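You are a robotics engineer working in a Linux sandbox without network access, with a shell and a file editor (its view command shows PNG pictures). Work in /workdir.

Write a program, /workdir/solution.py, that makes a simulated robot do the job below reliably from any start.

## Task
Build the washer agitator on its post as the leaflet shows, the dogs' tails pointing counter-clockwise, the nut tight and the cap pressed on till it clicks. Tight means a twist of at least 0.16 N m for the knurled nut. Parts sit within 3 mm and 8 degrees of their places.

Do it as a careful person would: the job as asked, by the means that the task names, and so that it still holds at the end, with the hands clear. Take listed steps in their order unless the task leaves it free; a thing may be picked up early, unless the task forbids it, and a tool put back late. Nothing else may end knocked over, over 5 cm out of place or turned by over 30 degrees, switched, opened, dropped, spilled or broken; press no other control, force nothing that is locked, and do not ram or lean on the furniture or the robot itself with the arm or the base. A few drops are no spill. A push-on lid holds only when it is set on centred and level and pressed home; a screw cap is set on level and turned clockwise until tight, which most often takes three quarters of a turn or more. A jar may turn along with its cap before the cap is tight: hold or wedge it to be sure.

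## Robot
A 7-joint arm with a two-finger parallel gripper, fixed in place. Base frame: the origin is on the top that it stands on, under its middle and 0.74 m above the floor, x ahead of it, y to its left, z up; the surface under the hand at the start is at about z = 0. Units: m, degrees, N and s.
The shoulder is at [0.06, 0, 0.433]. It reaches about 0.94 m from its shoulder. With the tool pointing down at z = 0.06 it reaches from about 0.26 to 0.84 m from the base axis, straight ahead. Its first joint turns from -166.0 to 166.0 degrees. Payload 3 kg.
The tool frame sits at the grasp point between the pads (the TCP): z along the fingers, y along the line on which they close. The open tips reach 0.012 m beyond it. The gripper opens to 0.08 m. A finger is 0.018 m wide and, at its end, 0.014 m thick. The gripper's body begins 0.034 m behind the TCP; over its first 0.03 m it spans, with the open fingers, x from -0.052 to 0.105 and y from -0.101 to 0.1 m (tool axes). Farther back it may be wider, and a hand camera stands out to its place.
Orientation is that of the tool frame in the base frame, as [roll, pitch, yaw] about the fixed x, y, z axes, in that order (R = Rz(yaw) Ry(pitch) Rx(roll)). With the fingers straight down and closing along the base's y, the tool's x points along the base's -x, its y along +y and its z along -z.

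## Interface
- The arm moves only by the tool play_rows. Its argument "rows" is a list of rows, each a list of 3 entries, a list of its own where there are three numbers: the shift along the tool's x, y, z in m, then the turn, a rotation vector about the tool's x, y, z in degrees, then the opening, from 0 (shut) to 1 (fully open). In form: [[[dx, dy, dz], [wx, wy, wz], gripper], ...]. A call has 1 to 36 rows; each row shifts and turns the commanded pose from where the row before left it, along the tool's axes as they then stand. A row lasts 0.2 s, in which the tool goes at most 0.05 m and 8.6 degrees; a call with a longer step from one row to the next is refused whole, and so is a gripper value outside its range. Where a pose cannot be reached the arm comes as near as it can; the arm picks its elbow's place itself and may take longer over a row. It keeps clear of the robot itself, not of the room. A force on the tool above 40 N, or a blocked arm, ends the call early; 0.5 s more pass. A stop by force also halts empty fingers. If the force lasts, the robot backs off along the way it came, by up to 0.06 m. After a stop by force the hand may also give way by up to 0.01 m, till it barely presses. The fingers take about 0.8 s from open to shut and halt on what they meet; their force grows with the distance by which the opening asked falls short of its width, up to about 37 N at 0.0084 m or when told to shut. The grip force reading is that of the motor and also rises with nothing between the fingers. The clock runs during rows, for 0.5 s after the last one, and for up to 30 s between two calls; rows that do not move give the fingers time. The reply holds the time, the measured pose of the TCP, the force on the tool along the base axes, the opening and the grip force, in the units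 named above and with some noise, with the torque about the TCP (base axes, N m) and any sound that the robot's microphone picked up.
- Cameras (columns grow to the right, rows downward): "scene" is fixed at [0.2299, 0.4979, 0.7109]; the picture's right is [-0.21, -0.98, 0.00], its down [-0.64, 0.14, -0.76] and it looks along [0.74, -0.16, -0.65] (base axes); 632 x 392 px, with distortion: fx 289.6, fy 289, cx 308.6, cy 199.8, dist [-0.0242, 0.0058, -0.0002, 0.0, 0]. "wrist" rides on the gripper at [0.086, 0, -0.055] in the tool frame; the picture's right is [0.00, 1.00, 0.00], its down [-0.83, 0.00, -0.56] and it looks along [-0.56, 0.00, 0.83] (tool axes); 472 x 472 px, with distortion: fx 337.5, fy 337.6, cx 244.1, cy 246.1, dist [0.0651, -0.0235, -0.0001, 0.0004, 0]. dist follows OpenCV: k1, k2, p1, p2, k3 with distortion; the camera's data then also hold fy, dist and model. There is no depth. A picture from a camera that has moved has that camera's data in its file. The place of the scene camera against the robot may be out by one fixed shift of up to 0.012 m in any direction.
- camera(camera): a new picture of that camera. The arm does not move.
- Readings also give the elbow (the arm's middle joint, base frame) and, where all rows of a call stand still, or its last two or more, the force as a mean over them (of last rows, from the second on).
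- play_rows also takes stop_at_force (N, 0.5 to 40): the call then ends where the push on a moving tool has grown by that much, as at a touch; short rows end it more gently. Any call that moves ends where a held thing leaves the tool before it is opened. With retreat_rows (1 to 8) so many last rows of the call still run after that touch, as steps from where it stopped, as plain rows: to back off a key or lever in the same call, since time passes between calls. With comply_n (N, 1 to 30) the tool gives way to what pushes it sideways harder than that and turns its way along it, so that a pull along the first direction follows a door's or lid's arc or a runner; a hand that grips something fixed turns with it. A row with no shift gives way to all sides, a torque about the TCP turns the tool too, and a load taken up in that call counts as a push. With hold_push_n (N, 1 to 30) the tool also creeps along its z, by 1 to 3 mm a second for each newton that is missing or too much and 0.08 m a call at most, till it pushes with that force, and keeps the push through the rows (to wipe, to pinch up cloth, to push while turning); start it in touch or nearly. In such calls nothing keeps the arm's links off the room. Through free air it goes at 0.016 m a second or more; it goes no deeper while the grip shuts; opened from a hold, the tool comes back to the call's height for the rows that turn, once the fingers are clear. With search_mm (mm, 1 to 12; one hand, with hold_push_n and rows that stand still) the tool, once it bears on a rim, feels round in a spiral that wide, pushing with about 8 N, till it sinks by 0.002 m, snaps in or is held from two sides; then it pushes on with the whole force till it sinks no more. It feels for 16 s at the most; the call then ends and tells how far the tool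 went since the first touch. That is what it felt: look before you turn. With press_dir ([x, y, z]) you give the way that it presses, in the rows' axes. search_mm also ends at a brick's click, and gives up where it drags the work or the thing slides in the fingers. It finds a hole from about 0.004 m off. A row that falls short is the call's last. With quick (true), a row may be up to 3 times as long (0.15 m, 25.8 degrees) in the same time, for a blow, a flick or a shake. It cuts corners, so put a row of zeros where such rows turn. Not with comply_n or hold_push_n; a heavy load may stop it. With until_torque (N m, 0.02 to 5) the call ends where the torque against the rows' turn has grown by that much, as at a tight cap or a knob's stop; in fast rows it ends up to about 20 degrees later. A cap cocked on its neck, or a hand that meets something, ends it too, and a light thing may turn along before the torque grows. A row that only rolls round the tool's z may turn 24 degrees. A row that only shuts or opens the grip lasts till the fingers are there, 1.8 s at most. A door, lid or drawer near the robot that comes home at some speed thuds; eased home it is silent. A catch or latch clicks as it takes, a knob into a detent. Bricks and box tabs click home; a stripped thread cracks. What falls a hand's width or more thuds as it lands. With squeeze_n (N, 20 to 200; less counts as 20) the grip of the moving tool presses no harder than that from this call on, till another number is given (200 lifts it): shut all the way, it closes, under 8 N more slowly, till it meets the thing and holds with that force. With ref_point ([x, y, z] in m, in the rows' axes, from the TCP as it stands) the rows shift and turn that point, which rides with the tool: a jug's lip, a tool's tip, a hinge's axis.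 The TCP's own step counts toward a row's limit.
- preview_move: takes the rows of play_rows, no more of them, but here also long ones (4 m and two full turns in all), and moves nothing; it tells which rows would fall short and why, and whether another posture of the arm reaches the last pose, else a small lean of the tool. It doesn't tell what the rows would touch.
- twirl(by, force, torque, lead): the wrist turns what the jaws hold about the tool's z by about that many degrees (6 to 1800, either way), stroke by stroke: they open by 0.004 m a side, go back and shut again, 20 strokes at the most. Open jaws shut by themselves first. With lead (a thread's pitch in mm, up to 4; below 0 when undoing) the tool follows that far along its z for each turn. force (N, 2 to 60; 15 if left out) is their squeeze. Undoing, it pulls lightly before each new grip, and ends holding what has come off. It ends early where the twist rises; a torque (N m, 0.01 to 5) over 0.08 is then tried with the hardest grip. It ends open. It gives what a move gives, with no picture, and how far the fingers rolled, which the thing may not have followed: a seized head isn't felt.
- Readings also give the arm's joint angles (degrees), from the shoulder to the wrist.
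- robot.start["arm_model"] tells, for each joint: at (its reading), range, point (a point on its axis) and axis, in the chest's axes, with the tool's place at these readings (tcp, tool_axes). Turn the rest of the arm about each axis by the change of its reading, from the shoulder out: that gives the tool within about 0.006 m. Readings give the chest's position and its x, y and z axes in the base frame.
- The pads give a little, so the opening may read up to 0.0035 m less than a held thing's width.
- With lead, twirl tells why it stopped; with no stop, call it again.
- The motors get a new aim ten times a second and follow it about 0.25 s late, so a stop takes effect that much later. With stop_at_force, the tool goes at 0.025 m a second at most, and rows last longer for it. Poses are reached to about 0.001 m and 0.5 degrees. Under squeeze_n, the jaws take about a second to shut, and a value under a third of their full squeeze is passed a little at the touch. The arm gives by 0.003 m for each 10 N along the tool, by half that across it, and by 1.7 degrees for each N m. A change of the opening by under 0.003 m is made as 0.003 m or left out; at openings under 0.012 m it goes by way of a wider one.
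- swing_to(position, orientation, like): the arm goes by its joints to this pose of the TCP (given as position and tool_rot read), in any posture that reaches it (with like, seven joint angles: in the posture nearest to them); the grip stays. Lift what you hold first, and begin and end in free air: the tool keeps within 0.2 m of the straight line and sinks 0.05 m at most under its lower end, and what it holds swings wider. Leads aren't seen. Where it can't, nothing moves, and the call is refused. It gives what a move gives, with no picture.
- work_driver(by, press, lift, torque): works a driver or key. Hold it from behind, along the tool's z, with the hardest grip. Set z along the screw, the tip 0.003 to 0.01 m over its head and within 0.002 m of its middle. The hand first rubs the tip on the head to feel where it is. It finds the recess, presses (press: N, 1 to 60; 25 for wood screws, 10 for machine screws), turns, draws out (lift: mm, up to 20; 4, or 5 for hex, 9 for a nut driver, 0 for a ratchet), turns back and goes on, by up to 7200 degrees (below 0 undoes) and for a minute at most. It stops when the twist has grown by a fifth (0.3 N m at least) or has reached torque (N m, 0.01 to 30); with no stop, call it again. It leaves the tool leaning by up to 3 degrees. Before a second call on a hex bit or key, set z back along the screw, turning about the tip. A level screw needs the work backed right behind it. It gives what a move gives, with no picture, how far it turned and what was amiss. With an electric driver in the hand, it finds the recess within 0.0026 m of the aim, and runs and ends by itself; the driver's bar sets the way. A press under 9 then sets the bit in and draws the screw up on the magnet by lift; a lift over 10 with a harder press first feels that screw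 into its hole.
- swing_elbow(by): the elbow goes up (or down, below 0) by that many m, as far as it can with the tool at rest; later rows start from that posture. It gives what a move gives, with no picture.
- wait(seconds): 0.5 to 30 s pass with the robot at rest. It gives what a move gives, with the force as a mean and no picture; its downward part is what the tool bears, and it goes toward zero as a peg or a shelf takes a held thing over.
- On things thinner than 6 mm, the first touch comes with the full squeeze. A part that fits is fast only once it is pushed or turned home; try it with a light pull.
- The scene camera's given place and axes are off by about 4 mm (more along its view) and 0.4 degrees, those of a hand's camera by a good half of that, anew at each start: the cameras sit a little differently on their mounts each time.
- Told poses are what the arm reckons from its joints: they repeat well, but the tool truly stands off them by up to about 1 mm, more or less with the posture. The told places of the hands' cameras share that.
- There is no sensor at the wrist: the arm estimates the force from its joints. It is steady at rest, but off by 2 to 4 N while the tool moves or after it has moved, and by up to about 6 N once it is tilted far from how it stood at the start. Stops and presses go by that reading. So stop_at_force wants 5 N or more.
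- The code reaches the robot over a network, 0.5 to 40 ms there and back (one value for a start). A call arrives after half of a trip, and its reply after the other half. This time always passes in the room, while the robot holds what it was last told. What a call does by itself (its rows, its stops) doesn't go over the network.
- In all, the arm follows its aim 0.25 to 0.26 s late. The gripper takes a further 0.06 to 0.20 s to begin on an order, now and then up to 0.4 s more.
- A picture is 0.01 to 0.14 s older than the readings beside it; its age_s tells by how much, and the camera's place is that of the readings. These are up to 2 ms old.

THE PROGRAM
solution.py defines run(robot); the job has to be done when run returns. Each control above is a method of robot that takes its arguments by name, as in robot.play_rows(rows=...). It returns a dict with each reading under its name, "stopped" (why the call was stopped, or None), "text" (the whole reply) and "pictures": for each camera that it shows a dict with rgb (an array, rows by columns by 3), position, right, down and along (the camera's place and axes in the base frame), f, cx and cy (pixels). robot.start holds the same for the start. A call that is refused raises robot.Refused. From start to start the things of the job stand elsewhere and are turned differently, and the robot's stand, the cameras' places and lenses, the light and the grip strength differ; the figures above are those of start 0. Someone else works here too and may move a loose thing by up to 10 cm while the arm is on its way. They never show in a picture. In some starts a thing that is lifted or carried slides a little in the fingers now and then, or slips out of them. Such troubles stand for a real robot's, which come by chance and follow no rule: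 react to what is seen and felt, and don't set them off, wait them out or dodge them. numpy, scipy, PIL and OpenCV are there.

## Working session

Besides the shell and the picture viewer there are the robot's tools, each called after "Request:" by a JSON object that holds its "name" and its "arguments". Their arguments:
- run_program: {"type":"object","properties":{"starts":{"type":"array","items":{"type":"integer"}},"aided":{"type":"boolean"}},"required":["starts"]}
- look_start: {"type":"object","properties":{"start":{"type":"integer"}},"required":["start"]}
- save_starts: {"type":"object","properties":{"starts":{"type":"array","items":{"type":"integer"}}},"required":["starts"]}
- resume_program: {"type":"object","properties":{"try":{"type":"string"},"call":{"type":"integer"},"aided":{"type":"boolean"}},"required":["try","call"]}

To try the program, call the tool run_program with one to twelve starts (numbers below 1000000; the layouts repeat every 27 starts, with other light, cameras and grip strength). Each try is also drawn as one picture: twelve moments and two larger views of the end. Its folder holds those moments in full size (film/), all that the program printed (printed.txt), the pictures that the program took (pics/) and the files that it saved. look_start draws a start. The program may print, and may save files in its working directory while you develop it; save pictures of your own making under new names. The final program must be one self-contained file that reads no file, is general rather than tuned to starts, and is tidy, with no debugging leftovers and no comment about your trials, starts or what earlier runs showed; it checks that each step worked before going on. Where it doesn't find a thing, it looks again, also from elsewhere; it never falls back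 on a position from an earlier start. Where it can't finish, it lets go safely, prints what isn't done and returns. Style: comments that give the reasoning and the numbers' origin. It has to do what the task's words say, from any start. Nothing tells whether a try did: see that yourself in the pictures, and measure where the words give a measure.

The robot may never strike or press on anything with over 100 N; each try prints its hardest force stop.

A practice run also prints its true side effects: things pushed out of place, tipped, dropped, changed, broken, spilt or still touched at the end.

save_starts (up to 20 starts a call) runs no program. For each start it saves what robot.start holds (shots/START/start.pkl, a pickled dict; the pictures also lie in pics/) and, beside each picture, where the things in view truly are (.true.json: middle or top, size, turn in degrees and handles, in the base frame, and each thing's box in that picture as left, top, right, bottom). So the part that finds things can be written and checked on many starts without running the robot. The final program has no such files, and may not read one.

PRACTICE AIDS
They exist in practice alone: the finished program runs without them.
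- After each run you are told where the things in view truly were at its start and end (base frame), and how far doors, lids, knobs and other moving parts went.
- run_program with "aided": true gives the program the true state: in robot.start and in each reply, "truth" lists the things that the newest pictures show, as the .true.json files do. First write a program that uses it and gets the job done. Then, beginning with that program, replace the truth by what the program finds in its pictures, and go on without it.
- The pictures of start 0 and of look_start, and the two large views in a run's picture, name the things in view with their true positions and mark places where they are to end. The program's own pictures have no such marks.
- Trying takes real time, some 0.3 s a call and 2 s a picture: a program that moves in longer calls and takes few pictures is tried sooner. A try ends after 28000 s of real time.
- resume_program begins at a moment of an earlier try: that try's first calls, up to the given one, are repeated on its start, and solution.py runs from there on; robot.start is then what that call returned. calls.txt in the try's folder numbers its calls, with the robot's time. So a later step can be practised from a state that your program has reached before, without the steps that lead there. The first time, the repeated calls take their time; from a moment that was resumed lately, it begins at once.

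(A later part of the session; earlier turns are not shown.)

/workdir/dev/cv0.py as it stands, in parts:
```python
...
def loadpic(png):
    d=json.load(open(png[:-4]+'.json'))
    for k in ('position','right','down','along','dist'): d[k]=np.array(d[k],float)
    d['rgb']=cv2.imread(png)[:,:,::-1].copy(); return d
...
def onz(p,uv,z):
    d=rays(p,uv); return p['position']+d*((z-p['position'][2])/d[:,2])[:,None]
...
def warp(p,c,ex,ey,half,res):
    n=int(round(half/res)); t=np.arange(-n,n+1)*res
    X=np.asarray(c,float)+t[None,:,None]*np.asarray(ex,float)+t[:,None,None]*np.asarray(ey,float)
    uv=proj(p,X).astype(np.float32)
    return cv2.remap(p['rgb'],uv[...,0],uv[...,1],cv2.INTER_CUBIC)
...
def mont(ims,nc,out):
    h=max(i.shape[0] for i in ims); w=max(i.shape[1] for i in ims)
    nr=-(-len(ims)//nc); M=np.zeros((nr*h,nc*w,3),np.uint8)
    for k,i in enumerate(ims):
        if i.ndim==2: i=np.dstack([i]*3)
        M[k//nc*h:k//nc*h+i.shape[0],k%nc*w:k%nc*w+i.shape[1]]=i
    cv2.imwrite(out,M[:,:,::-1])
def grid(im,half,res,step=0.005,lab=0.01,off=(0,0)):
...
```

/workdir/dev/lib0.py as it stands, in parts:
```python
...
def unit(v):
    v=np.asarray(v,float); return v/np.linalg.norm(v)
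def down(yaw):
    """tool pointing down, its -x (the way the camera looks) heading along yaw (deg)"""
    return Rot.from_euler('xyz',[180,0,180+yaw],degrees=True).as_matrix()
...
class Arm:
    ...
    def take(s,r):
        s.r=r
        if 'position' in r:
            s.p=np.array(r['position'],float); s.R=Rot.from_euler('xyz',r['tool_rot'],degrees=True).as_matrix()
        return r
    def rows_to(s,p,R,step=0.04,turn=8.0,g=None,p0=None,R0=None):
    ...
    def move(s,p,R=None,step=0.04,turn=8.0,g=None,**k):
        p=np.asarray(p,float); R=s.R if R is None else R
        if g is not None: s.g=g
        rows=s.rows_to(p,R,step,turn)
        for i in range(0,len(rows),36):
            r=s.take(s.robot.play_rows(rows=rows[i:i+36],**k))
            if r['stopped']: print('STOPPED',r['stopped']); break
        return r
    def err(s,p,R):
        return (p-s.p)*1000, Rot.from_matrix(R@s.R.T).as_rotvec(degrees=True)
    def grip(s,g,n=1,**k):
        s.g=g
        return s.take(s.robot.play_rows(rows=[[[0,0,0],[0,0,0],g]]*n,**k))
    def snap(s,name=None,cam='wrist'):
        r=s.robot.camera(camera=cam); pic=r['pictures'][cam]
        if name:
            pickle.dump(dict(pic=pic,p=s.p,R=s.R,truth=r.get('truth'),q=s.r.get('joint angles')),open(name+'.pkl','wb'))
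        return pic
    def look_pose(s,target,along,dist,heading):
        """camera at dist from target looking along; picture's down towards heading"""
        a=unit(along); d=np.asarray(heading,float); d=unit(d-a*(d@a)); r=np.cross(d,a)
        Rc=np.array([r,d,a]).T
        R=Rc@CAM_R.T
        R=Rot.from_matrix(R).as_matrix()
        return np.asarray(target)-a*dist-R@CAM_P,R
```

View /workdir/tmp/m.png

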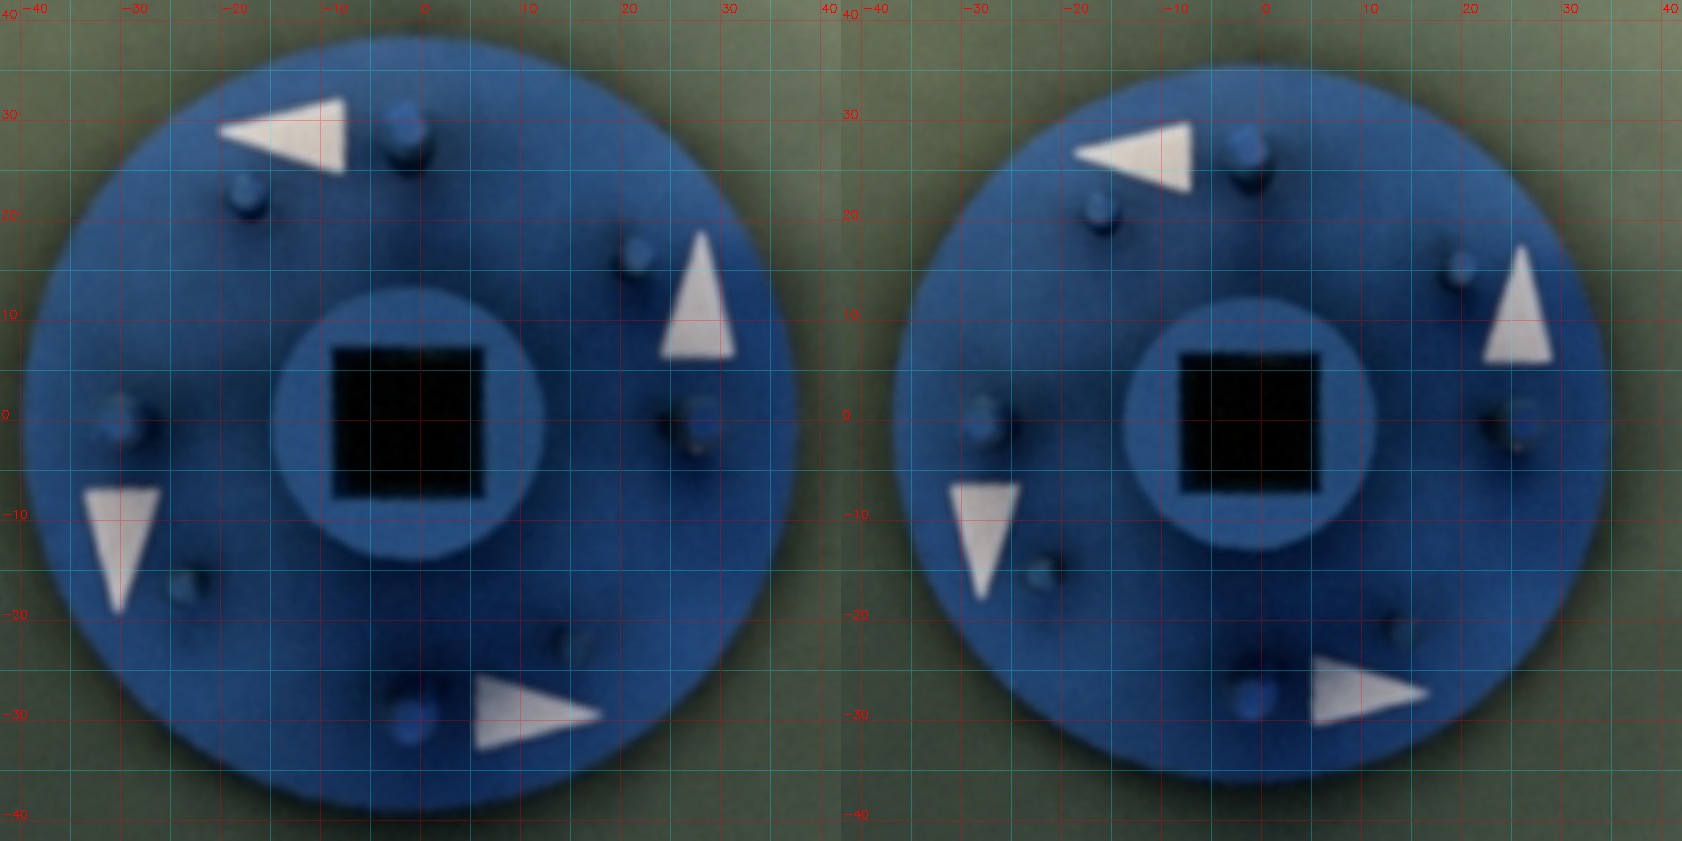

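View /workdir/tmp/m2.png

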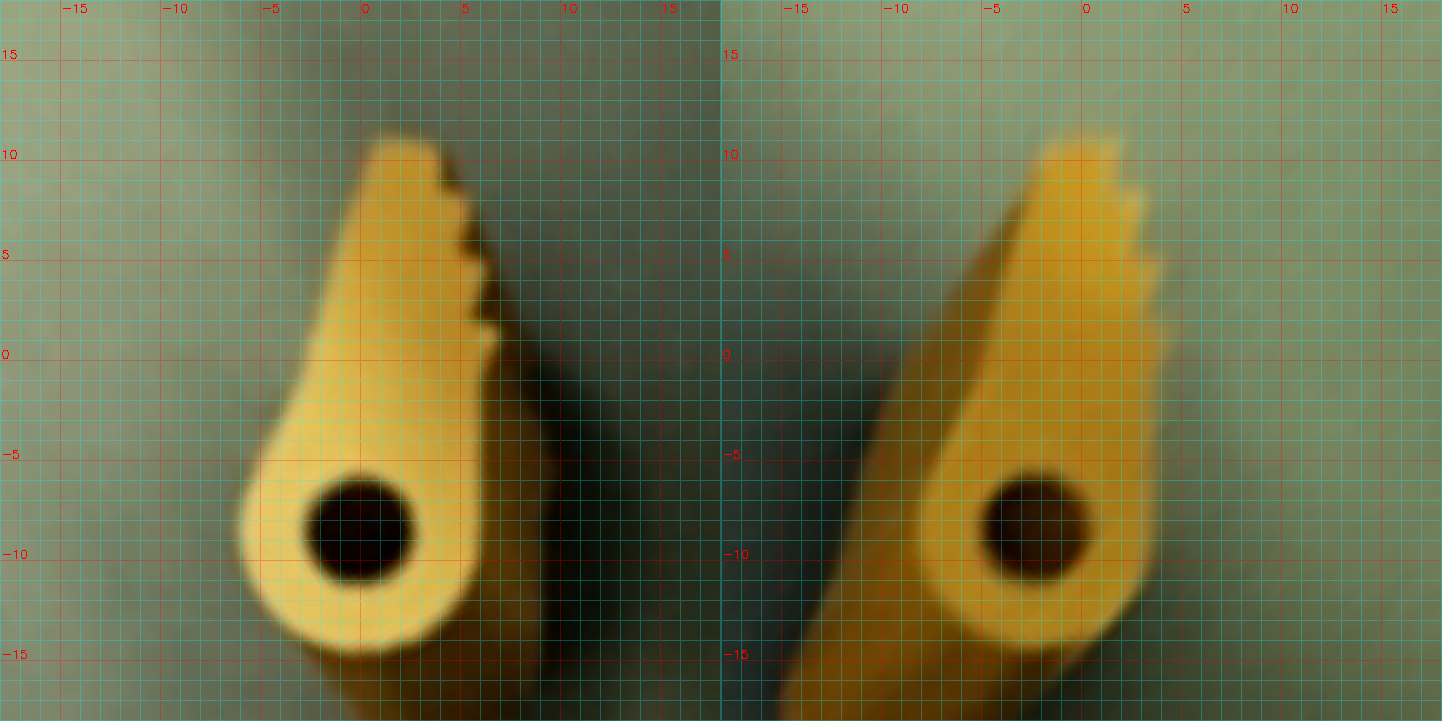

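```bash
cd /workdir/dev; python3 -c "
from cv0 import *
ims=[loadpic(f'../shots/{i}/pics/000_scene.png')['rgb'] for i in (12,13,39,15,16,18,21,24,34)]
mont(ims,3,'../tmp/m.png')
for i in range(27):
    T={}
    for j in (i,i+27):
      if j<40:
        for c in ('scene','wrist'):
            for t in json.load(open(f'../shots/{j}/pics/000_{c}.true.json'))['things']: T[(t['name'],tuple(t['centre']))]=t
    print(i,len(T),' '.join(f\"{t['name'].split()[-1]}:{np.hypot(t['centre'][0]-.06,t['centre'][1]):.3f}\" for t in T.values() if not 0.26<np.hypot(t['centre'][0]-.06,t['centre'][1])<0.75))
"
```

```text
0 11 dog:0.798
1 11 dog:0.835 dog:0.772
2 10 cap:0.848
3 10 dog:0.806 dog:0.830
4 11 cam:0.815 dog:0.767
5 15 cap:0.802 cap:0.801
6 11 ring:0.762 dog:0.821
7 11 dog:0.825 cap:0.200
8 11 cam:0.821 dog:0.785
9 11 dog:0.834 dog:0.757 dog:0.808
10 11 dog:0.753 nut:0.201
11 10 ring:0.770 cam:0.757
12 11 auger:0.145
13 11 auger:0.245 cap:0.150
14 11 dog:0.797
15 11 ring:0.803 auger:0.213
16 10 keeper:0.795 auger:0.204
17 11 dog:0.797 keeper:0.750 auger:0.232
18 10 cam:0.795 dog:0.780 cap:0.212
19 10 dog:0.803 dog:0.805
20 10 dog:0.833 keeper:0.778
21 11 cam:0.232 auger:0.228
22 11 dog:0.756
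23 10 cam:0.821 dog:0.765 keeper:0.765
24 10 keeper:0.839 auger:0.214
25 11 keeper:0.807 nut:0.230
26 11 dog:0.807 dog:0.798
```

View /workdir/tmp/m.png

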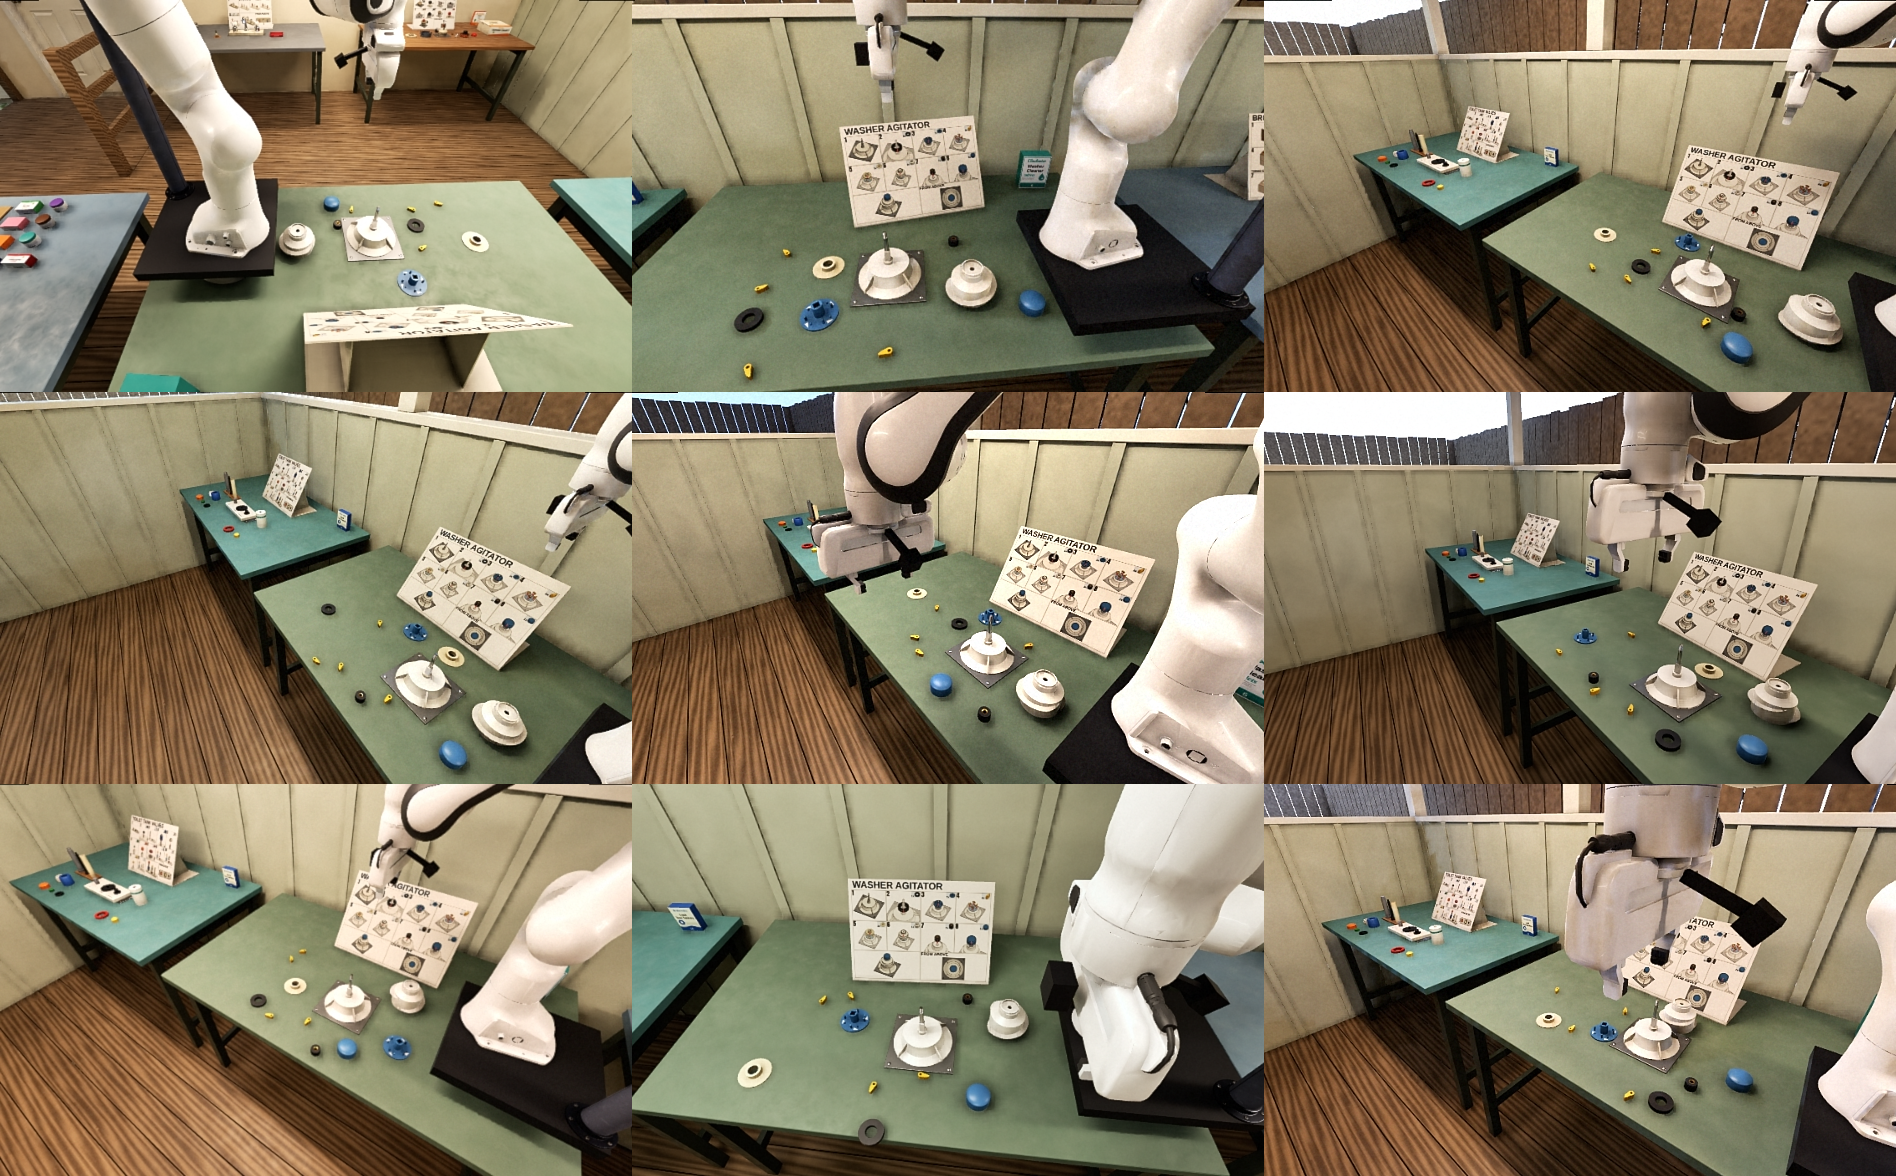

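View /workdir/runs/005_start1/film.png

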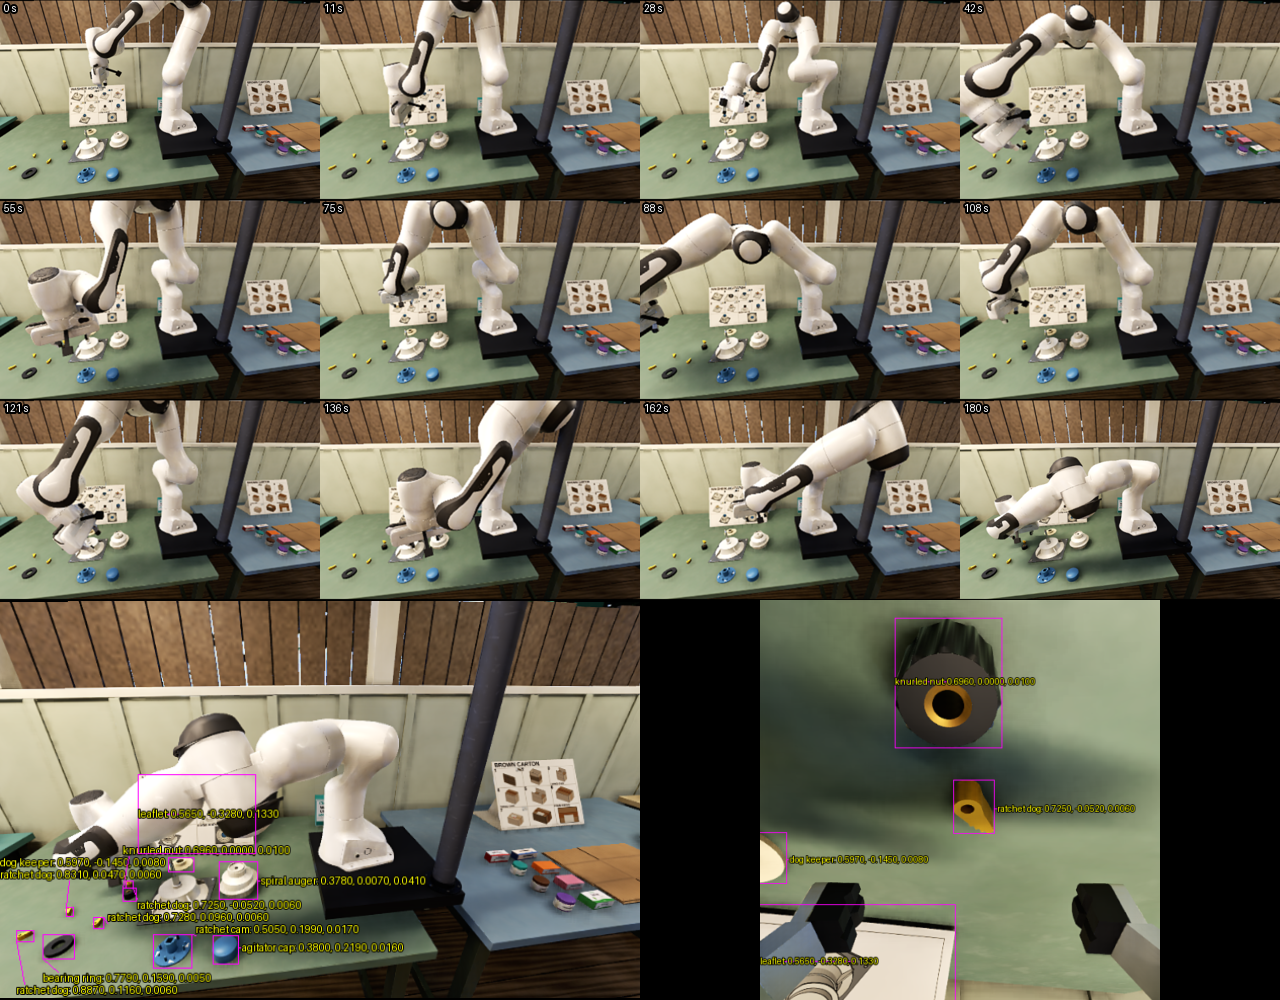

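```bash
cd /workdir/dev; ls ../runs/005_start1/film; python3 -c "
from cv0 import *
for j in (5,32):
  print([(t['name'].split()[-1],t['centre']) for t in json.load(open(f'../shots/{j}/pics/000_scene.true.json'))['things']])
p=loadpic('../shots/12/pics/000_scene.png')
for z in (0.09,0.1,0.11): print(onz(p,[(134,275),(274,273),(278,180)],z))
p=loadpic('../shots/1/pics/000_scene.png')
for z in (0.1,): print(onz(p,[(305,225),(319,301),(458,290),(443,279)],z))
"
```

```text
00_0s.png
01_11s.png
02_28s.png
03_42s.png
04_55s.png
05_75s.png
06_88s.png
07_108s.png
08_121s.png
09_136s.png
10_162s.png
11_180s.png
[('ring', [0.303, -0.128, 0.005]), ('cam', [0.462, -0.456, 0.017]), ('dog', [0.045, -0.275, 0.006]), ('dog', [0.146, -0.319, 0.006]), ('dog', [0.228, -0.434, 0.006]), ('dog', [0.247, -0.372, 0.006]), ('keeper', [0.336, -0.291, 0.008]), ('auger', [0.717, -0.279, 0.041]), ('nut', [0.579, -0.408, 0.01]), ('cap', [0.724, -0.45, 0.016]), ('leaflet', [0.606, 0.047, 0.133])]
[('ring', [0.303, -0.128, 0.005]), ('cam', [0.461, -0.457, 0.017]), ('dog', [0.045, -0.275, 0.006]), ('dog', [0.146, -0.32, 0.006]), ('dog', [0.227, -0.434, 0.006]), ('dog', [0.247, -0.372, 0.006]), ('keeper', [0.336, -0.291, 0.008]), ('auger', [0.717, -0.279, 0.041]), ('nut', [0.579, -0.408, 0.01]), ('cap', [0.723, -0.45, 0.016])]
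[[-0.20306651 -0.12086465  0.09      ]
 [ 0.15081802 -0.1310177   0.09      ]
 [ 0.1506943   0.22721131  0.09      ]]
[[-0.19623751 -0.12682878  0.1       ]
 [ 0.15194013 -0.13681809  0.1       ]
 [ 0.15181841  0.21563396  0.1       ]]
[[-0.1894085  -0.1327929   0.11      ]
 [ 0.15306224 -0.14261848  0.11      ]
 [ 0.15294251  0.20405662  0.11      ]]
[[ 0.12422286 -0.17393403  0.1       ]
 [ 0.13500992  0.19287863  0.1       ]
 [-0.21164056  0.20485833  0.1       ]
 [-0.19898946  0.16244461  0.1       ]]
```

```bash
cd /workdir; cat > dev/e3.py <<'EOF'
def run(robot):
    a=Arm(robot)
    sc=robot.start['pictures']['scene']; print(sc['position'],sc['along'],sc['right'])
    c=sc['position']+0.27*unit(sc['along']*[1,1,0])+[0,0,-0.10]
    az=np.degrees(np.arctan2(sc['along'][1],sc['along'][0]))
    for k,(y,g) in enumerate(((az+90,1),(az+180,1),(az+180,0.0),(az+90,0.0),(az,0.3))):
        R=down(y); r=a.move(c,R,g=g); a.grip(g); a.move(c,R); print(r['joint angles'],a.err(c,R)); a.snap(f'hand{k}','scene'); a.snap(f'w{k}')
    print(robot.preview_move(rows=a.rows_to(np.array([0.9,0,0.01]),down(0),step=1,turn=200))['text'])
    print(robot.preview_move(rows=a.rows_to(np.array([0.2,0,0.1]),down(0),step=1,turn=200)))
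    print(robot.swing_to(position=[0.5,0,0.3],orientation=[180,0,180],like=[0,0,0,130,0,50,0])['text'])
EOF
cat dev/lib0.py dev/e3.py > solution.py
```

```text
(no output)
```

Request:
{"name": "run_program", "arguments": {"starts": [13]}}

```text
start 13: the program ran to its end; ended at 23 s after 28 calls; force stops 0; side effects: none; picture: runs/006_start13/film.png
truly, at the start (base frame, m): bearing ring middle [0.783, 0.082, 0.005], turned 82.0 degrees; ratchet cam middle [0.637, 0.079, 0.017], turned -59.0 degrees; ratchet dog middle [0.488, 0.182, 0.006], turned -67.0 degrees; ratchet dog middle [0.789, -0.001, 0.006], turned 124.0 degrees; ratchet dog middle [0.733, 0.196, 0.006], turned 37.0 degrees; ratchet dog middle [0.772, -0.119, 0.006], turned -128.0 degrees; dog keeper middle [0.648, -0.062, 0.008], turned -48.0 degrees; spiral auger middle [0.3, 0.05, 0.041], turned -78.0 degrees; knurled nut middle [0.319, -0.126, 0.01], turned -50.0 degrees; agitator cap middle [0.173, 0.098, 0.016], turned 67.0 degrees; leaflet middle [0.417, -0.352, 0.133], turned -170.0 degrees
truly, at the end (base frame, m): bearing ring middle [0.783, 0.082, 0.005], turned 82.0 degrees; ratchet cam middle [0.637, 0.079, 0.017], turned -59.0 degrees; ratchet dog middle [0.488, 0.182, 0.006], turned -67.0 degrees; ratchet dog middle [0.789, -0.001, 0.006], turned 124.0 degrees; ratchet dog middle [0.733, 0.196, 0.006], turned 37.0 degrees; ratchet dog middle [0.772, -0.119, 0.006], turned -128.0 degrees; dog keeper middle [0.648, -0.062, 0.008], turned -48.0 degrees; spiral auger middle [0.3, 0.05, 0.041], turned -78.0 degrees; knurled nut middle [0.319, -0.126, 0.01], turned -50.0 degrees; agitator cap middle [0.173, 0.098, 0.016], turned 67.0 degrees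; leaflet middle [0.417, -0.352, 0.133], turned -170.0 degrees
[0.399  0.4889 0.5523] [-0.076  -0.8364 -0.5428] [-0.9959  0.0905  0.    ]
[4.9, -34.0, 26.9, 144.8, 15.9, 66.8, 26.6] (array([-0.3331,  0.1078,  0.4   ]), array([-0.127 , -0.2896,  0.1083]))
[22.4, -30.6, 11.4, 145.1, 6.2, 65.3, -55.6] (array([ 0.0669, -0.6922, -0.7   ]), array([ 0.1903, -0.1174, -0.1918]))
[22.3, -30.9, 11.3, 145.5, 6.4, 64.7, -55.2] (array([-0.0331, -0.3922, -0.4   ]), array([-0.1715,  0.3172,  0.2086]))
[4.0, -33.7, 27.5, 144.5, 16.2, 67.4, 26.2] (array([-0.0331,  0.1078, -0.7   ]), array([ 0.1085,  0.0907, -0.1919]))
[-8.0, -38.4, 37.7, 144.2, 23.8, 69.5, 110.0] (array([ 0.3669, -0.1922,  0.6   ]), array([-0.0369, -0.3983,  0.208 ]))
would fall short: row 1 (row 1: the arm is stretched; short by 0.074 m and 9.0 degrees; no clear posture reaches the last pose from here)
{'stopped': None, 'text': "would fall short: row 1 (row 1: the arm would meet the robot's body; short by 0.265 m and 56.0 degrees; no clear posture reaches the last pose from here)", 'would fall short': "row 1 (row 1: the arm would meet the robot's body; short by 0.265 m and 56.0 degrees; no clear posture reaches the last pose from here)", 'pictures': {}}
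t: 23.4
position: [0.4999, 0.0003, 0.2999]
tool_rot: [-180.0, -0.2, -179.9]
wrist_force: [0.7, -0.6, 2.2]
ft_torque: [-0.09, -0.07, 0.16]
opening: 0.024
grasp_force: 0.0
joint angles: [-6.8, -6.1, 7.0, 147.5, 1.1, 38.7, -0.9]
elbow: [0.1088, 0.0039, 0.7558]
chest position: [-0.0001, -0.0001, 0.4328]
chest axes: [[1.0, 0.0, 0.0], [0.0, 1.0, 0.0], [0.0, 0.0, 1.0]]
```

```bash
cd /workdir/dev; python3 -c "
from cv0 import *
ims=[]
for k in (0,1,2,4):
    d=pickle.load(open(f'../runs/006_start13/hand{k}.pkl','rb')); p=d['pic']; R=d['R']
    ex=R[:,0] if k in (0,3) else R[:,1]
    ims.append(grid(warp(p,d['p']+[0,0,0.07],ex,[0,0,-1],0.13,0.0003),0.13,0.0003,0.01,0.02,off=(0,70)))
mont(ims[:2],2,'../tmp/m.png')
mont([pickle.load(open(f'../runs/006_start13/hand{k}.pkl','rb'))['pic']['rgb'][:300,160:460] for k in (2,3,4)]+[pickle.load(open(f'../runs/006_start13/w{k}.pkl','rb'))['pic']['rgb'][172:,86:386] for k in (2,4)],5,'../tmp/m2.png')
"
```

```text
(no output)
```

View /workdir/tmp/m.png

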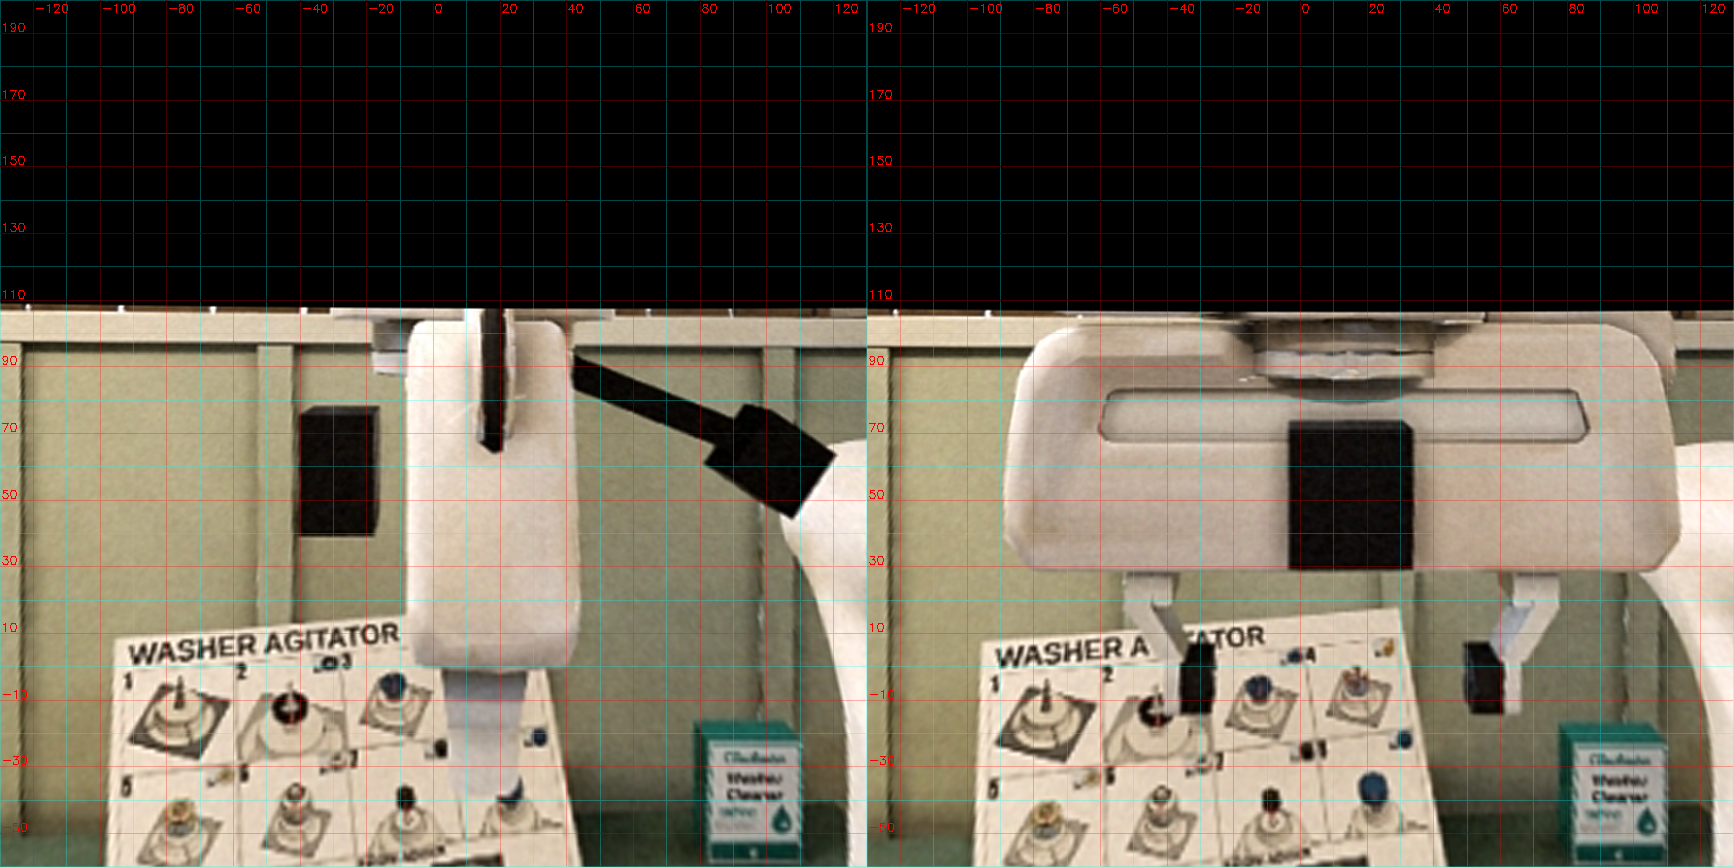

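View /workdir/tmp/m2.png

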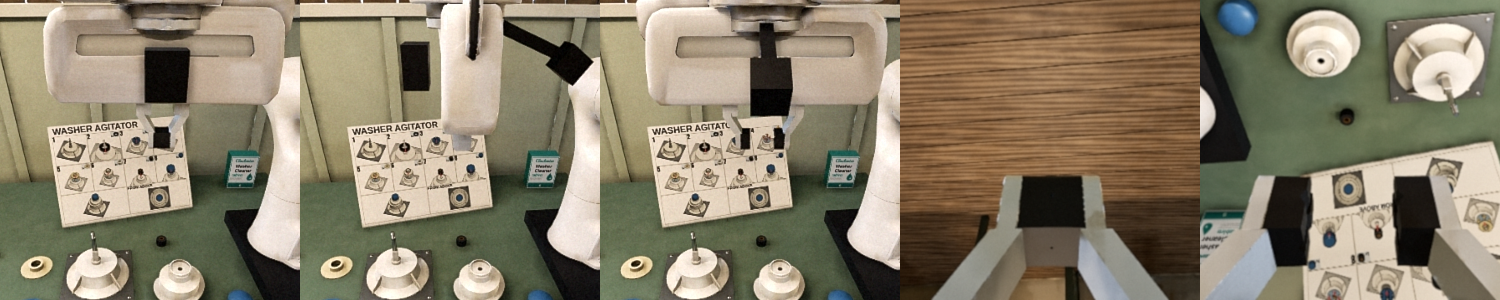

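```bash
cd /workdir; cat > dev/e4.py <<'EOF'
def run(robot):
    a=Arm(robot)
    R=down(180-20)@Rot.from_euler('y',0,degrees=True).as_matrix()
    R=down(0)
    c=np.array([0.55,0.0,0.2])
    a.move(c,R)
    def show(t): 
        e=a.err(c,R); print(t,-e[0].round(2),-e[1].round(2),a.r['wrist_force'],a.r['t'])
    show('arr')
    for i in range(2): a.take(robot.wait(seconds=0.5)); show('wait')
    for i in range(3): a.grip(1); show('zero')
    for d in (0,1,2):
      for st in (0.0002,-0.0002):
        for i in range(5):
            v=np.zeros(3); v[d]=st
            a.take(robot.play_rows(rows=[[(R.T@v).tolist(),[0,0,0],1]])); show(f'step {d} {st}')
    for i in range(3):
        a.take(robot.play_rows(rows=[[[0,0,-0.02],[0,0,0],1]])); show('up')
        a.take(robot.play_rows(rows=[[[0,0,0.02],[0,0,0],1]])); show('down')
    for i in range(2):
        a.take(robot.play_rows(rows=[[[0,0,-0.002],[0,0,0],1]]*10)); show('up slow')
        a.take(robot.play_rows(rows=[[[0,0,0.002],[0,0,0],1]]*10)); show('down slow')
    for i in range(4):
        a.move(c,R); show('corr')
    print(robot.camera(camera='wrist').keys())
EOF
cat dev/lib0.py dev/e4.py > solution.py
```

```text
(no output)
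```

Request:
{"name": "run_program", "arguments": {"starts": [1]}}

```text
start 1: the program ran to its end; ended at 44 s after 51 calls; force stops 0; side effects: none; picture: runs/007_start1/film.png
truly, at the start (base frame, m): bearing ring middle [0.779, 0.159, 0.005], turned 9.0 degrees; ratchet cam middle [0.505, 0.199, 0.017], turned -9.0 degrees; ratchet dog middle [0.887, 0.116, 0.006], turned 137.0 degrees; ratchet dog middle [0.728, 0.096, 0.006], turned -177.0 degrees; ratchet dog middle [0.831, 0.047, 0.006], turned 39.0 degrees; ratchet dog middle [0.725, -0.052, 0.006], turned -120.0 degrees; dog keeper middle [0.597, -0.145, 0.008], turned 66.0 degrees; spiral auger middle [0.378, 0.007, 0.041], turned -111.0 degrees; knurled nut middle [0.696, 0.0, 0.01], turned 126.0 degrees; agitator cap middle [0.38, 0.219, 0.016], turned -161.0 degrees; leaflet middle [0.565, -0.328, 0.133], turned -178.0 degrees
truly, at the end (base frame, m): bearing ring middle [0.779, 0.159, 0.005], turned 9.0 degrees; ratchet cam middle [0.505, 0.199, 0.017], turned -9.0 degrees; ratchet dog middle [0.887, 0.116, 0.006], turned 137.0 degrees; ratchet dog middle [0.728, 0.096, 0.006], turned -177.0 degrees; ratchet dog middle [0.831, 0.047, 0.006], turned 39.0 degrees; ratchet dog middle [0.725, -0.052, 0.006], turned -120.0 degrees; dog keeper middle [0.597, -0.145, 0.008], turned 66.0 degrees; spiral auger middle [0.378, 0.007, 0.041], turned -111.0 degrees; knurled nut middle [0.696, 0.0, 0.01], turned 126.0 degrees; agitator cap middle [0.38, 0.219, 0.016], turned -161.0 degrees; leaflet middle [0.565, -0.328, 0.133], turned -178.0 degrees
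 -0.0002 [ 1.2 -0.2 -0.2] [-0. -0.  0.] [0.1, -2.4, 0.0] 10.8
step 0 -0.0002 [ 1.2 -0.2 -0.2] [-0. -0.  0.] [0.3, -2.4, -0.1] 11.6
step 0 -0.0002 [ 0.4  0.2 -0.1] [-0. -0.  0.] [0.5, -1.3, 0.8] 12.3
step 0 -0.0002 [ 0.5  0.2 -0.1] [-0. -0.  0.] [0.5, -1.3, 0.8] 13.0
step 1 0.0002 [ 0.4  0.2 -0.1] [-0. -0.  0.] [0.4, -1.2, 0.7] 13.7
step 1 0.0002 [ 0.4  0.1 -0.1] [-0. -0.  0.] [0.5, -1.2, 0.8] 14.4
step 1 0.0002 [ 0.5  1.3 -0.3] [-0. -0.  0.] [0.1, -1.5, 0.1] 15.1
step 1 0.0002 [ 0.4  1.2 -0.3] [-0. -0.  0.] [0.0, -1.5, 0.1] 15.8
step 1 0.0002 [ 0.5  1.2 -0.3] [-0. -0.  0.] [0.0, -1.5, 0.0] 16.5
step 1 -0.0002 [ 0.5  1.2 -0.3] [-0. -0.  0.] [0.1, -1.5, 0.1] 17.2
step 1 -0.0002 [ 0.5  1.2 -0.3] [-0. -0.  0.] [0.1, -1.5, 0.0] 17.9
step 1 -0.0002 [ 0.5  1.2 -0.3] [-0. -0.  0.] [0.2, -1.5, 0.0] 18.7
step 1 -0.0002 [ 0.4  0.1 -0.1] [-0. -0.  0.] [-0.7, -1.3, 0.2] 19.4
step 1 -0.0002 [ 0.4  0.2 -0. ] [-0. -0.  0.] [-0.7, -1.3, 0.2] 20.1
step 2 0.0002 [ 0.4  0.2 -0. ] [-0. -0.  0.] [-0.7, -1.4, 0.1] 20.8
step 2 0.0002 [ 0.4  0.2 -0. ] [-0. -0.  0.] [-0.6, -1.3, 0.1] 21.5
step 2 0.0002 [0.3 0.1 0.8] [-0. -0.  0.] [-0.4, -1.5, -0.9] 22.2
step 2 0.0002 [0.3 0.1 0.7] [-0. -0.  0.] [-0.3, -1.4, -0.9] 22.9
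step 2 0.0002 [0.3 0.1 0.7] [-0. -0.  0.] [-0.3, -1.4, -1.0] 23.6
step 2 -0.0002 [0.3 0.1 0.7] [-0. -0.  0.] [-0.4, -1.4, -1.0] 24.4
step 2 -0.0002 [0.3 0.1 0.7] [-0. -0.  0.] [-0.3, -1.3, -1.0] 25.1
step 2 -0.0002 [0.3 0.1 0.7] [-0. -0.  0.] [-0.3, -1.3, -0.9] 25.8
step 2 -0.0002 [ 0.2  0.1 -0.2] [-0. -0.  0.] [0.2, -1.1, -0.3] 26.5
step 2 -0.0002 [ 0.2  0.1 -0.2] [-0. -0.  0.] [0.1, -1.0, -0.4] 27.2
up [ 0.6 -0.1 20.1] [-0.  -0.1  0. ] [1.8, 0.1, -1.7] 27.9
down [ 0.4  0.1 -0.2] [-0.   0.1  0. ] [1.4, 1.0, 1.0] 28.6
up [ 0.2  0.1 19.4] [-0. -0.  0.] [1.6, -0.8, -0.9] 29.3
down [ 1.1 -0.  -0.2] [-0. -0.  0.] [-0.1, -0.6, 0.6] 30.0
up [ 0.2 -0.  20.3] [-0.  -0.1  0. ] [2.8, -0.9, -1.2] 30.8
down [ 1.   0.1 -0.3] [-0. -0.  0.] [1.4, -2.5, 0.2] 31.5
up slow [ 0.4 -0.  19.6] [-0. -0.  0.] [0.9, 0.5, -1.0] 34.0
down slow [ 0.6  0.4 -0.2] [-0. -0.  0.] [3.3, -0.8, -0.3] 36.5
up slow [ 0.3  0.4 19.9] [-0. -0.  0.] [1.8, 0.0, -1.0] 39.0
down slow [ 0.5  0.6 -0.5] [-0. -0.  0.] [0.4, 0.0, -0.6] 41.5
corr [ 0.2 -0.4  0.7] [-0. -0.  0.] [0.0, 0.2, 0.0] 42.2
corr [-0.7 -0.3 -0.3] [-0. -0.  0.] [1.5, -1.7, 0.0] 42.9
corr [ 0.3 -0.4 -0.7] [-0. -0.  0.] [0.0, -2.4, -0.8] 43.6
corr [0.4 0.6 0.6] [-0. -0.  0.] [3.1, 0.5, -1.1] 44.4
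dict_keys(['stopped', 'text', 'taken', 'pictures'])
```

```bash
cd /workdir; cat $(ls -d runs/* | tail -1)/printed.txt
```

```text
arr [0.5 0.2 0.1] [-0.   0.2  0. ] [0.8, -1.5, 0.3] 1.7
wait [ 0.2 -0.  -0. ] [-0. -0.  0.] [-0.1, -1.6, -0.8] 2.7
wait [ 0.2 -0.  -0. ] [-0. -0.  0.] [0.0, -1.5, -0.8] 3.7
zero [ 0.2 -0.  -0. ] [-0. -0.  0.] [-0.1, -1.6, -0.7] 4.4
zero [ 0.2 -0.  -0. ] [-0. -0.  0.] [-0.2, -1.6, -0.7] 5.2
zero [ 0.2 -0.  -0. ] [-0. -0.  0.] [-0.2, -1.6, -0.7] 5.9
step 0 0.0002 [ 0.2 -0.  -0. ] [-0. -0.  0.] [0.0, -1.6, -0.8] 6.6
step 0 0.0002 [ 0.2 -0.  -0. ] [-0. -0.  0.] [-0.1, -1.6, -0.7] 7.3
step 0 0.0002 [ 1.3 -0.2 -0.1] [-0. -0.  0.] [0.2, -2.4, -0.1] 8.0
step 0 0.0002 [ 1.2 -0.2 -0.2] [-0. -0.  0.] [0.3, -2.4, 0.0] 8.7
step 0 0.0002 [ 1.2 -0.2 -0.2] [-0. -0.  0.] [0.2, -2.4, 0.0] 9.4
step 0 -0.0002 [ 1.2 -0.2 -0.2] [-0. -0.  0.] [0.1, -2.4, 0.0] 10.1
step 0 -0.0002 [ 1.2 -0.2 -0.2] [-0. -0.  0.] [0.1, -2.4, 0.0] 10.8
step 0 -0.0002 [ 1.2 -0.2 -0.2] [-0. -0.  0.] [0.3, -2.4, -0.1] 11.6
step 0 -0.0002 [ 0.4  0.2 -0.1] [-0. -0.  0.] [0.5, -1.3, 0.8] 12.3
step 0 -0.0002 [ 0.5  0.2 -0.1] [-0. -0.  0.] [0.5, -1.3, 0.8] 13.0
step 1 0.0002 [ 0.4  0.2 -0.1] [-0. -0.  0.] [0.4, -1.2, 0.7] 13.7
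step 1 0.0002 [ 0.4  0.1 -0.1] [-0. -0.  0.] [0.5, -1.2, 0.8] 14.4
step 1 0.0002 [ 0.5  1.3 -0.3] [-0. -0.  0.] [0.1, -1.5, 0.1] 15.1
step 1 0.0002 [ 0.4  1.2 -0.3] [-0. -0.  0.] [0.0, -1.5, 0.1] 15.8
step 1 0.0002 [ 0.5  1.2 -0.3] [-0. -0.  0.] [0.0, -1.5, 0.0] 16.5
step 1 -0.0002 [ 0.5  1.2 -0.3] [-0. -0.  0.] [0.1, -1.5, 0.1] 17.2
step 1 -0.0002 [ 0.5  1.2 -0.3] [-0. -0.  0.] [0.1, -1.5, 0.0] 17.9
step 1 -0.0002 [ 0.5  1.2 -0.3] [-0. -0.  0.] [0.2, -1.5, 0.0] 18.7
step 1 -0.0002 [ 0.4  0.1 -0.1] [-0. -0.  0.] [-0.7, -1.3, 0.2] 19.4
step 1 -0.0002 [ 0.4  0.2 -0. ] [-0. -0.  0.] [-0.7, -1.3, 0.2] 20.1
step 2 0.0002 [ 0.4  0.2 -0. ] [-0. -0.  0.] [-0.7, -1.4, 0.1] 20.8
step 2 0.0002 [ 0.4  0.2 -0. ] [-0. -0.  0.] [-0.6, -1.3, 0.1] 21.5
step 2 0.0002 [0.3 0.1 0.8] [-0. -0.  0.] [-0.4, -1.5, -0.9] 22.2
step 2 0.0002 [0.3 0.1 0.7] [-0. -0.  0.] [-0.3, -1.4, -0.9] 22.9
step 2 0.0002 [0.3 0.1 0.7] [-0. -0.  0.] [-0.3, -1.4, -1.0] 23.6
step 2 -0.0002 [0.3 0.1 0.7] [-0. -0.  0.] [-0.4, -1.4, -1.0] 24.4
step 2 -0.0002 [0.3 0.1 0.7] [-0. -0.  0.] [-0.3, -1.3, -1.0] 25.1
step 2 -0.0002 [0.3 0.1 0.7] [-0. -0.  0.] [-0.3, -1.3, -0.9] 25.8
step 2 -0.0002 [ 0.2  0.1 -0.2] [-0. -0.  0.] [0.2, -1.1, -0.3] 26.5
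step 2 -0.0002 [ 0.2  0.1 -0.2] [-0. -0.  0.] [0.1, -1.0, -0.4] 27.2
up [ 0.6 -0.1 20.1] [-0.  -0.1  0. ] [1.8, 0.1, -1.7] 27.9
down [ 0.4  0.1 -0.2] [-0.   0.1  0. ] [1.4, 1.0, 1.0] 28.6
up [ 0.2  0.1 19.4] [-0. -0.  0.] [1.6, -0.8, -0.9] 29.3
down [ 1.1 -0.  -0.2] [-0. -0.  0.] [-0.1, -0.6, 0.6] 30.0
up [ 0.2 -0.  20.3] [-0.  -0.1  0. ] [2.8, -0.9, -1.2] 30.8
down [ 1.   0.1 -0.3] [-0. -0.  0.] [1.4, -2.5, 0.2] 31.5
up slow [ 0.4 -0.  19.6] [-0. -0.  0.] [0.9, 0.5, -1.0] 34.0
down slow [ 0.6  0.4 -0.2] [-0. -0.  0.] [3.3, -0.8, -0.3] 36.5
up slow [ 0.3  0.4 19.9] [-0. -0.  0.] [1.8, 0.0, -1.0] 39.0
down slow [ 0.5  0.6 -0.5] [-0. -0.  0.] [0.4, 0.0, -0.6] 41.5
corr [ 0.2 -0.4  0.7] [-0. -0.  0.] [0.0, 0.2, 0.0] 42.2
corr [-0.7 -0.3 -0.3] [-0. -0.  0.] [1.5, -1.7, 0.0] 42.9
corr [ 0.3 -0.4 -0.7] [-0. -0.  0.] [0.0, -2.4, -0.8] 43.6
corr [0.4 0.6 0.6] [-0. -0.  0.] [3.1, 0.5, -1.1] 44.4
dict_keys(['stopped', 'text', 'taken', 'pictures'])
```

```bash
cd /workdir; cat > dev/e5.py <<'EOF'
def run(robot):
    a=Arm(robot)
    sc=robot.start['pictures']['scene']; print(sc['position'])
    def swing(p,R,like=None):
        k=dict(position=list(map(float,p)),orientation=Rot.from_matrix(R).as_euler('xyz',degrees=True).tolist())
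        if like: k['like']=like
        try: a.take(robot.swing_to(**k)); print(a.r['joint angles'],a.r['t'])
        except robot.Refused as e: print('refused',e)
    for cp,tg in (([0.55,0.1,0.62],sc['position']+[-0.1,0,0.1]),([0.6,0.0,0.6],[0,0.35,0.8])):
        d=np.array(tg)-cp
        p,R=a.look_pose(tg,d,np.linalg.norm(d),[0,0,1]); swing(p,R); a.snap()
    for az in (-40,0,40):
        h=np.array([np.cos(np.radians(az)),np.sin(np.radians(az)),0])
        p,R=a.look_pose(np.array([0.06,0,0])+0.2*h,[0,0,-1],0.4,-h); p=p+0.1*h; swing(p,R,[az,0,0,130,0,50,-180]); a.snap()
    for az in (-40,0,40):
        h=np.array([np.cos(np.radians(az)),np.sin(np.radians(az)),0])
        p,R=a.look_pose(np.array([0.06,0,0])+0.45*h,0.2*h+[0,0,-1],0.63,h); print(p); swing(p,R,[az,0,0,100,0,50,0]); a.snap()
EOF
cat dev/lib0.py dev/e5.py > solution.py
```

```text
(no output)
```

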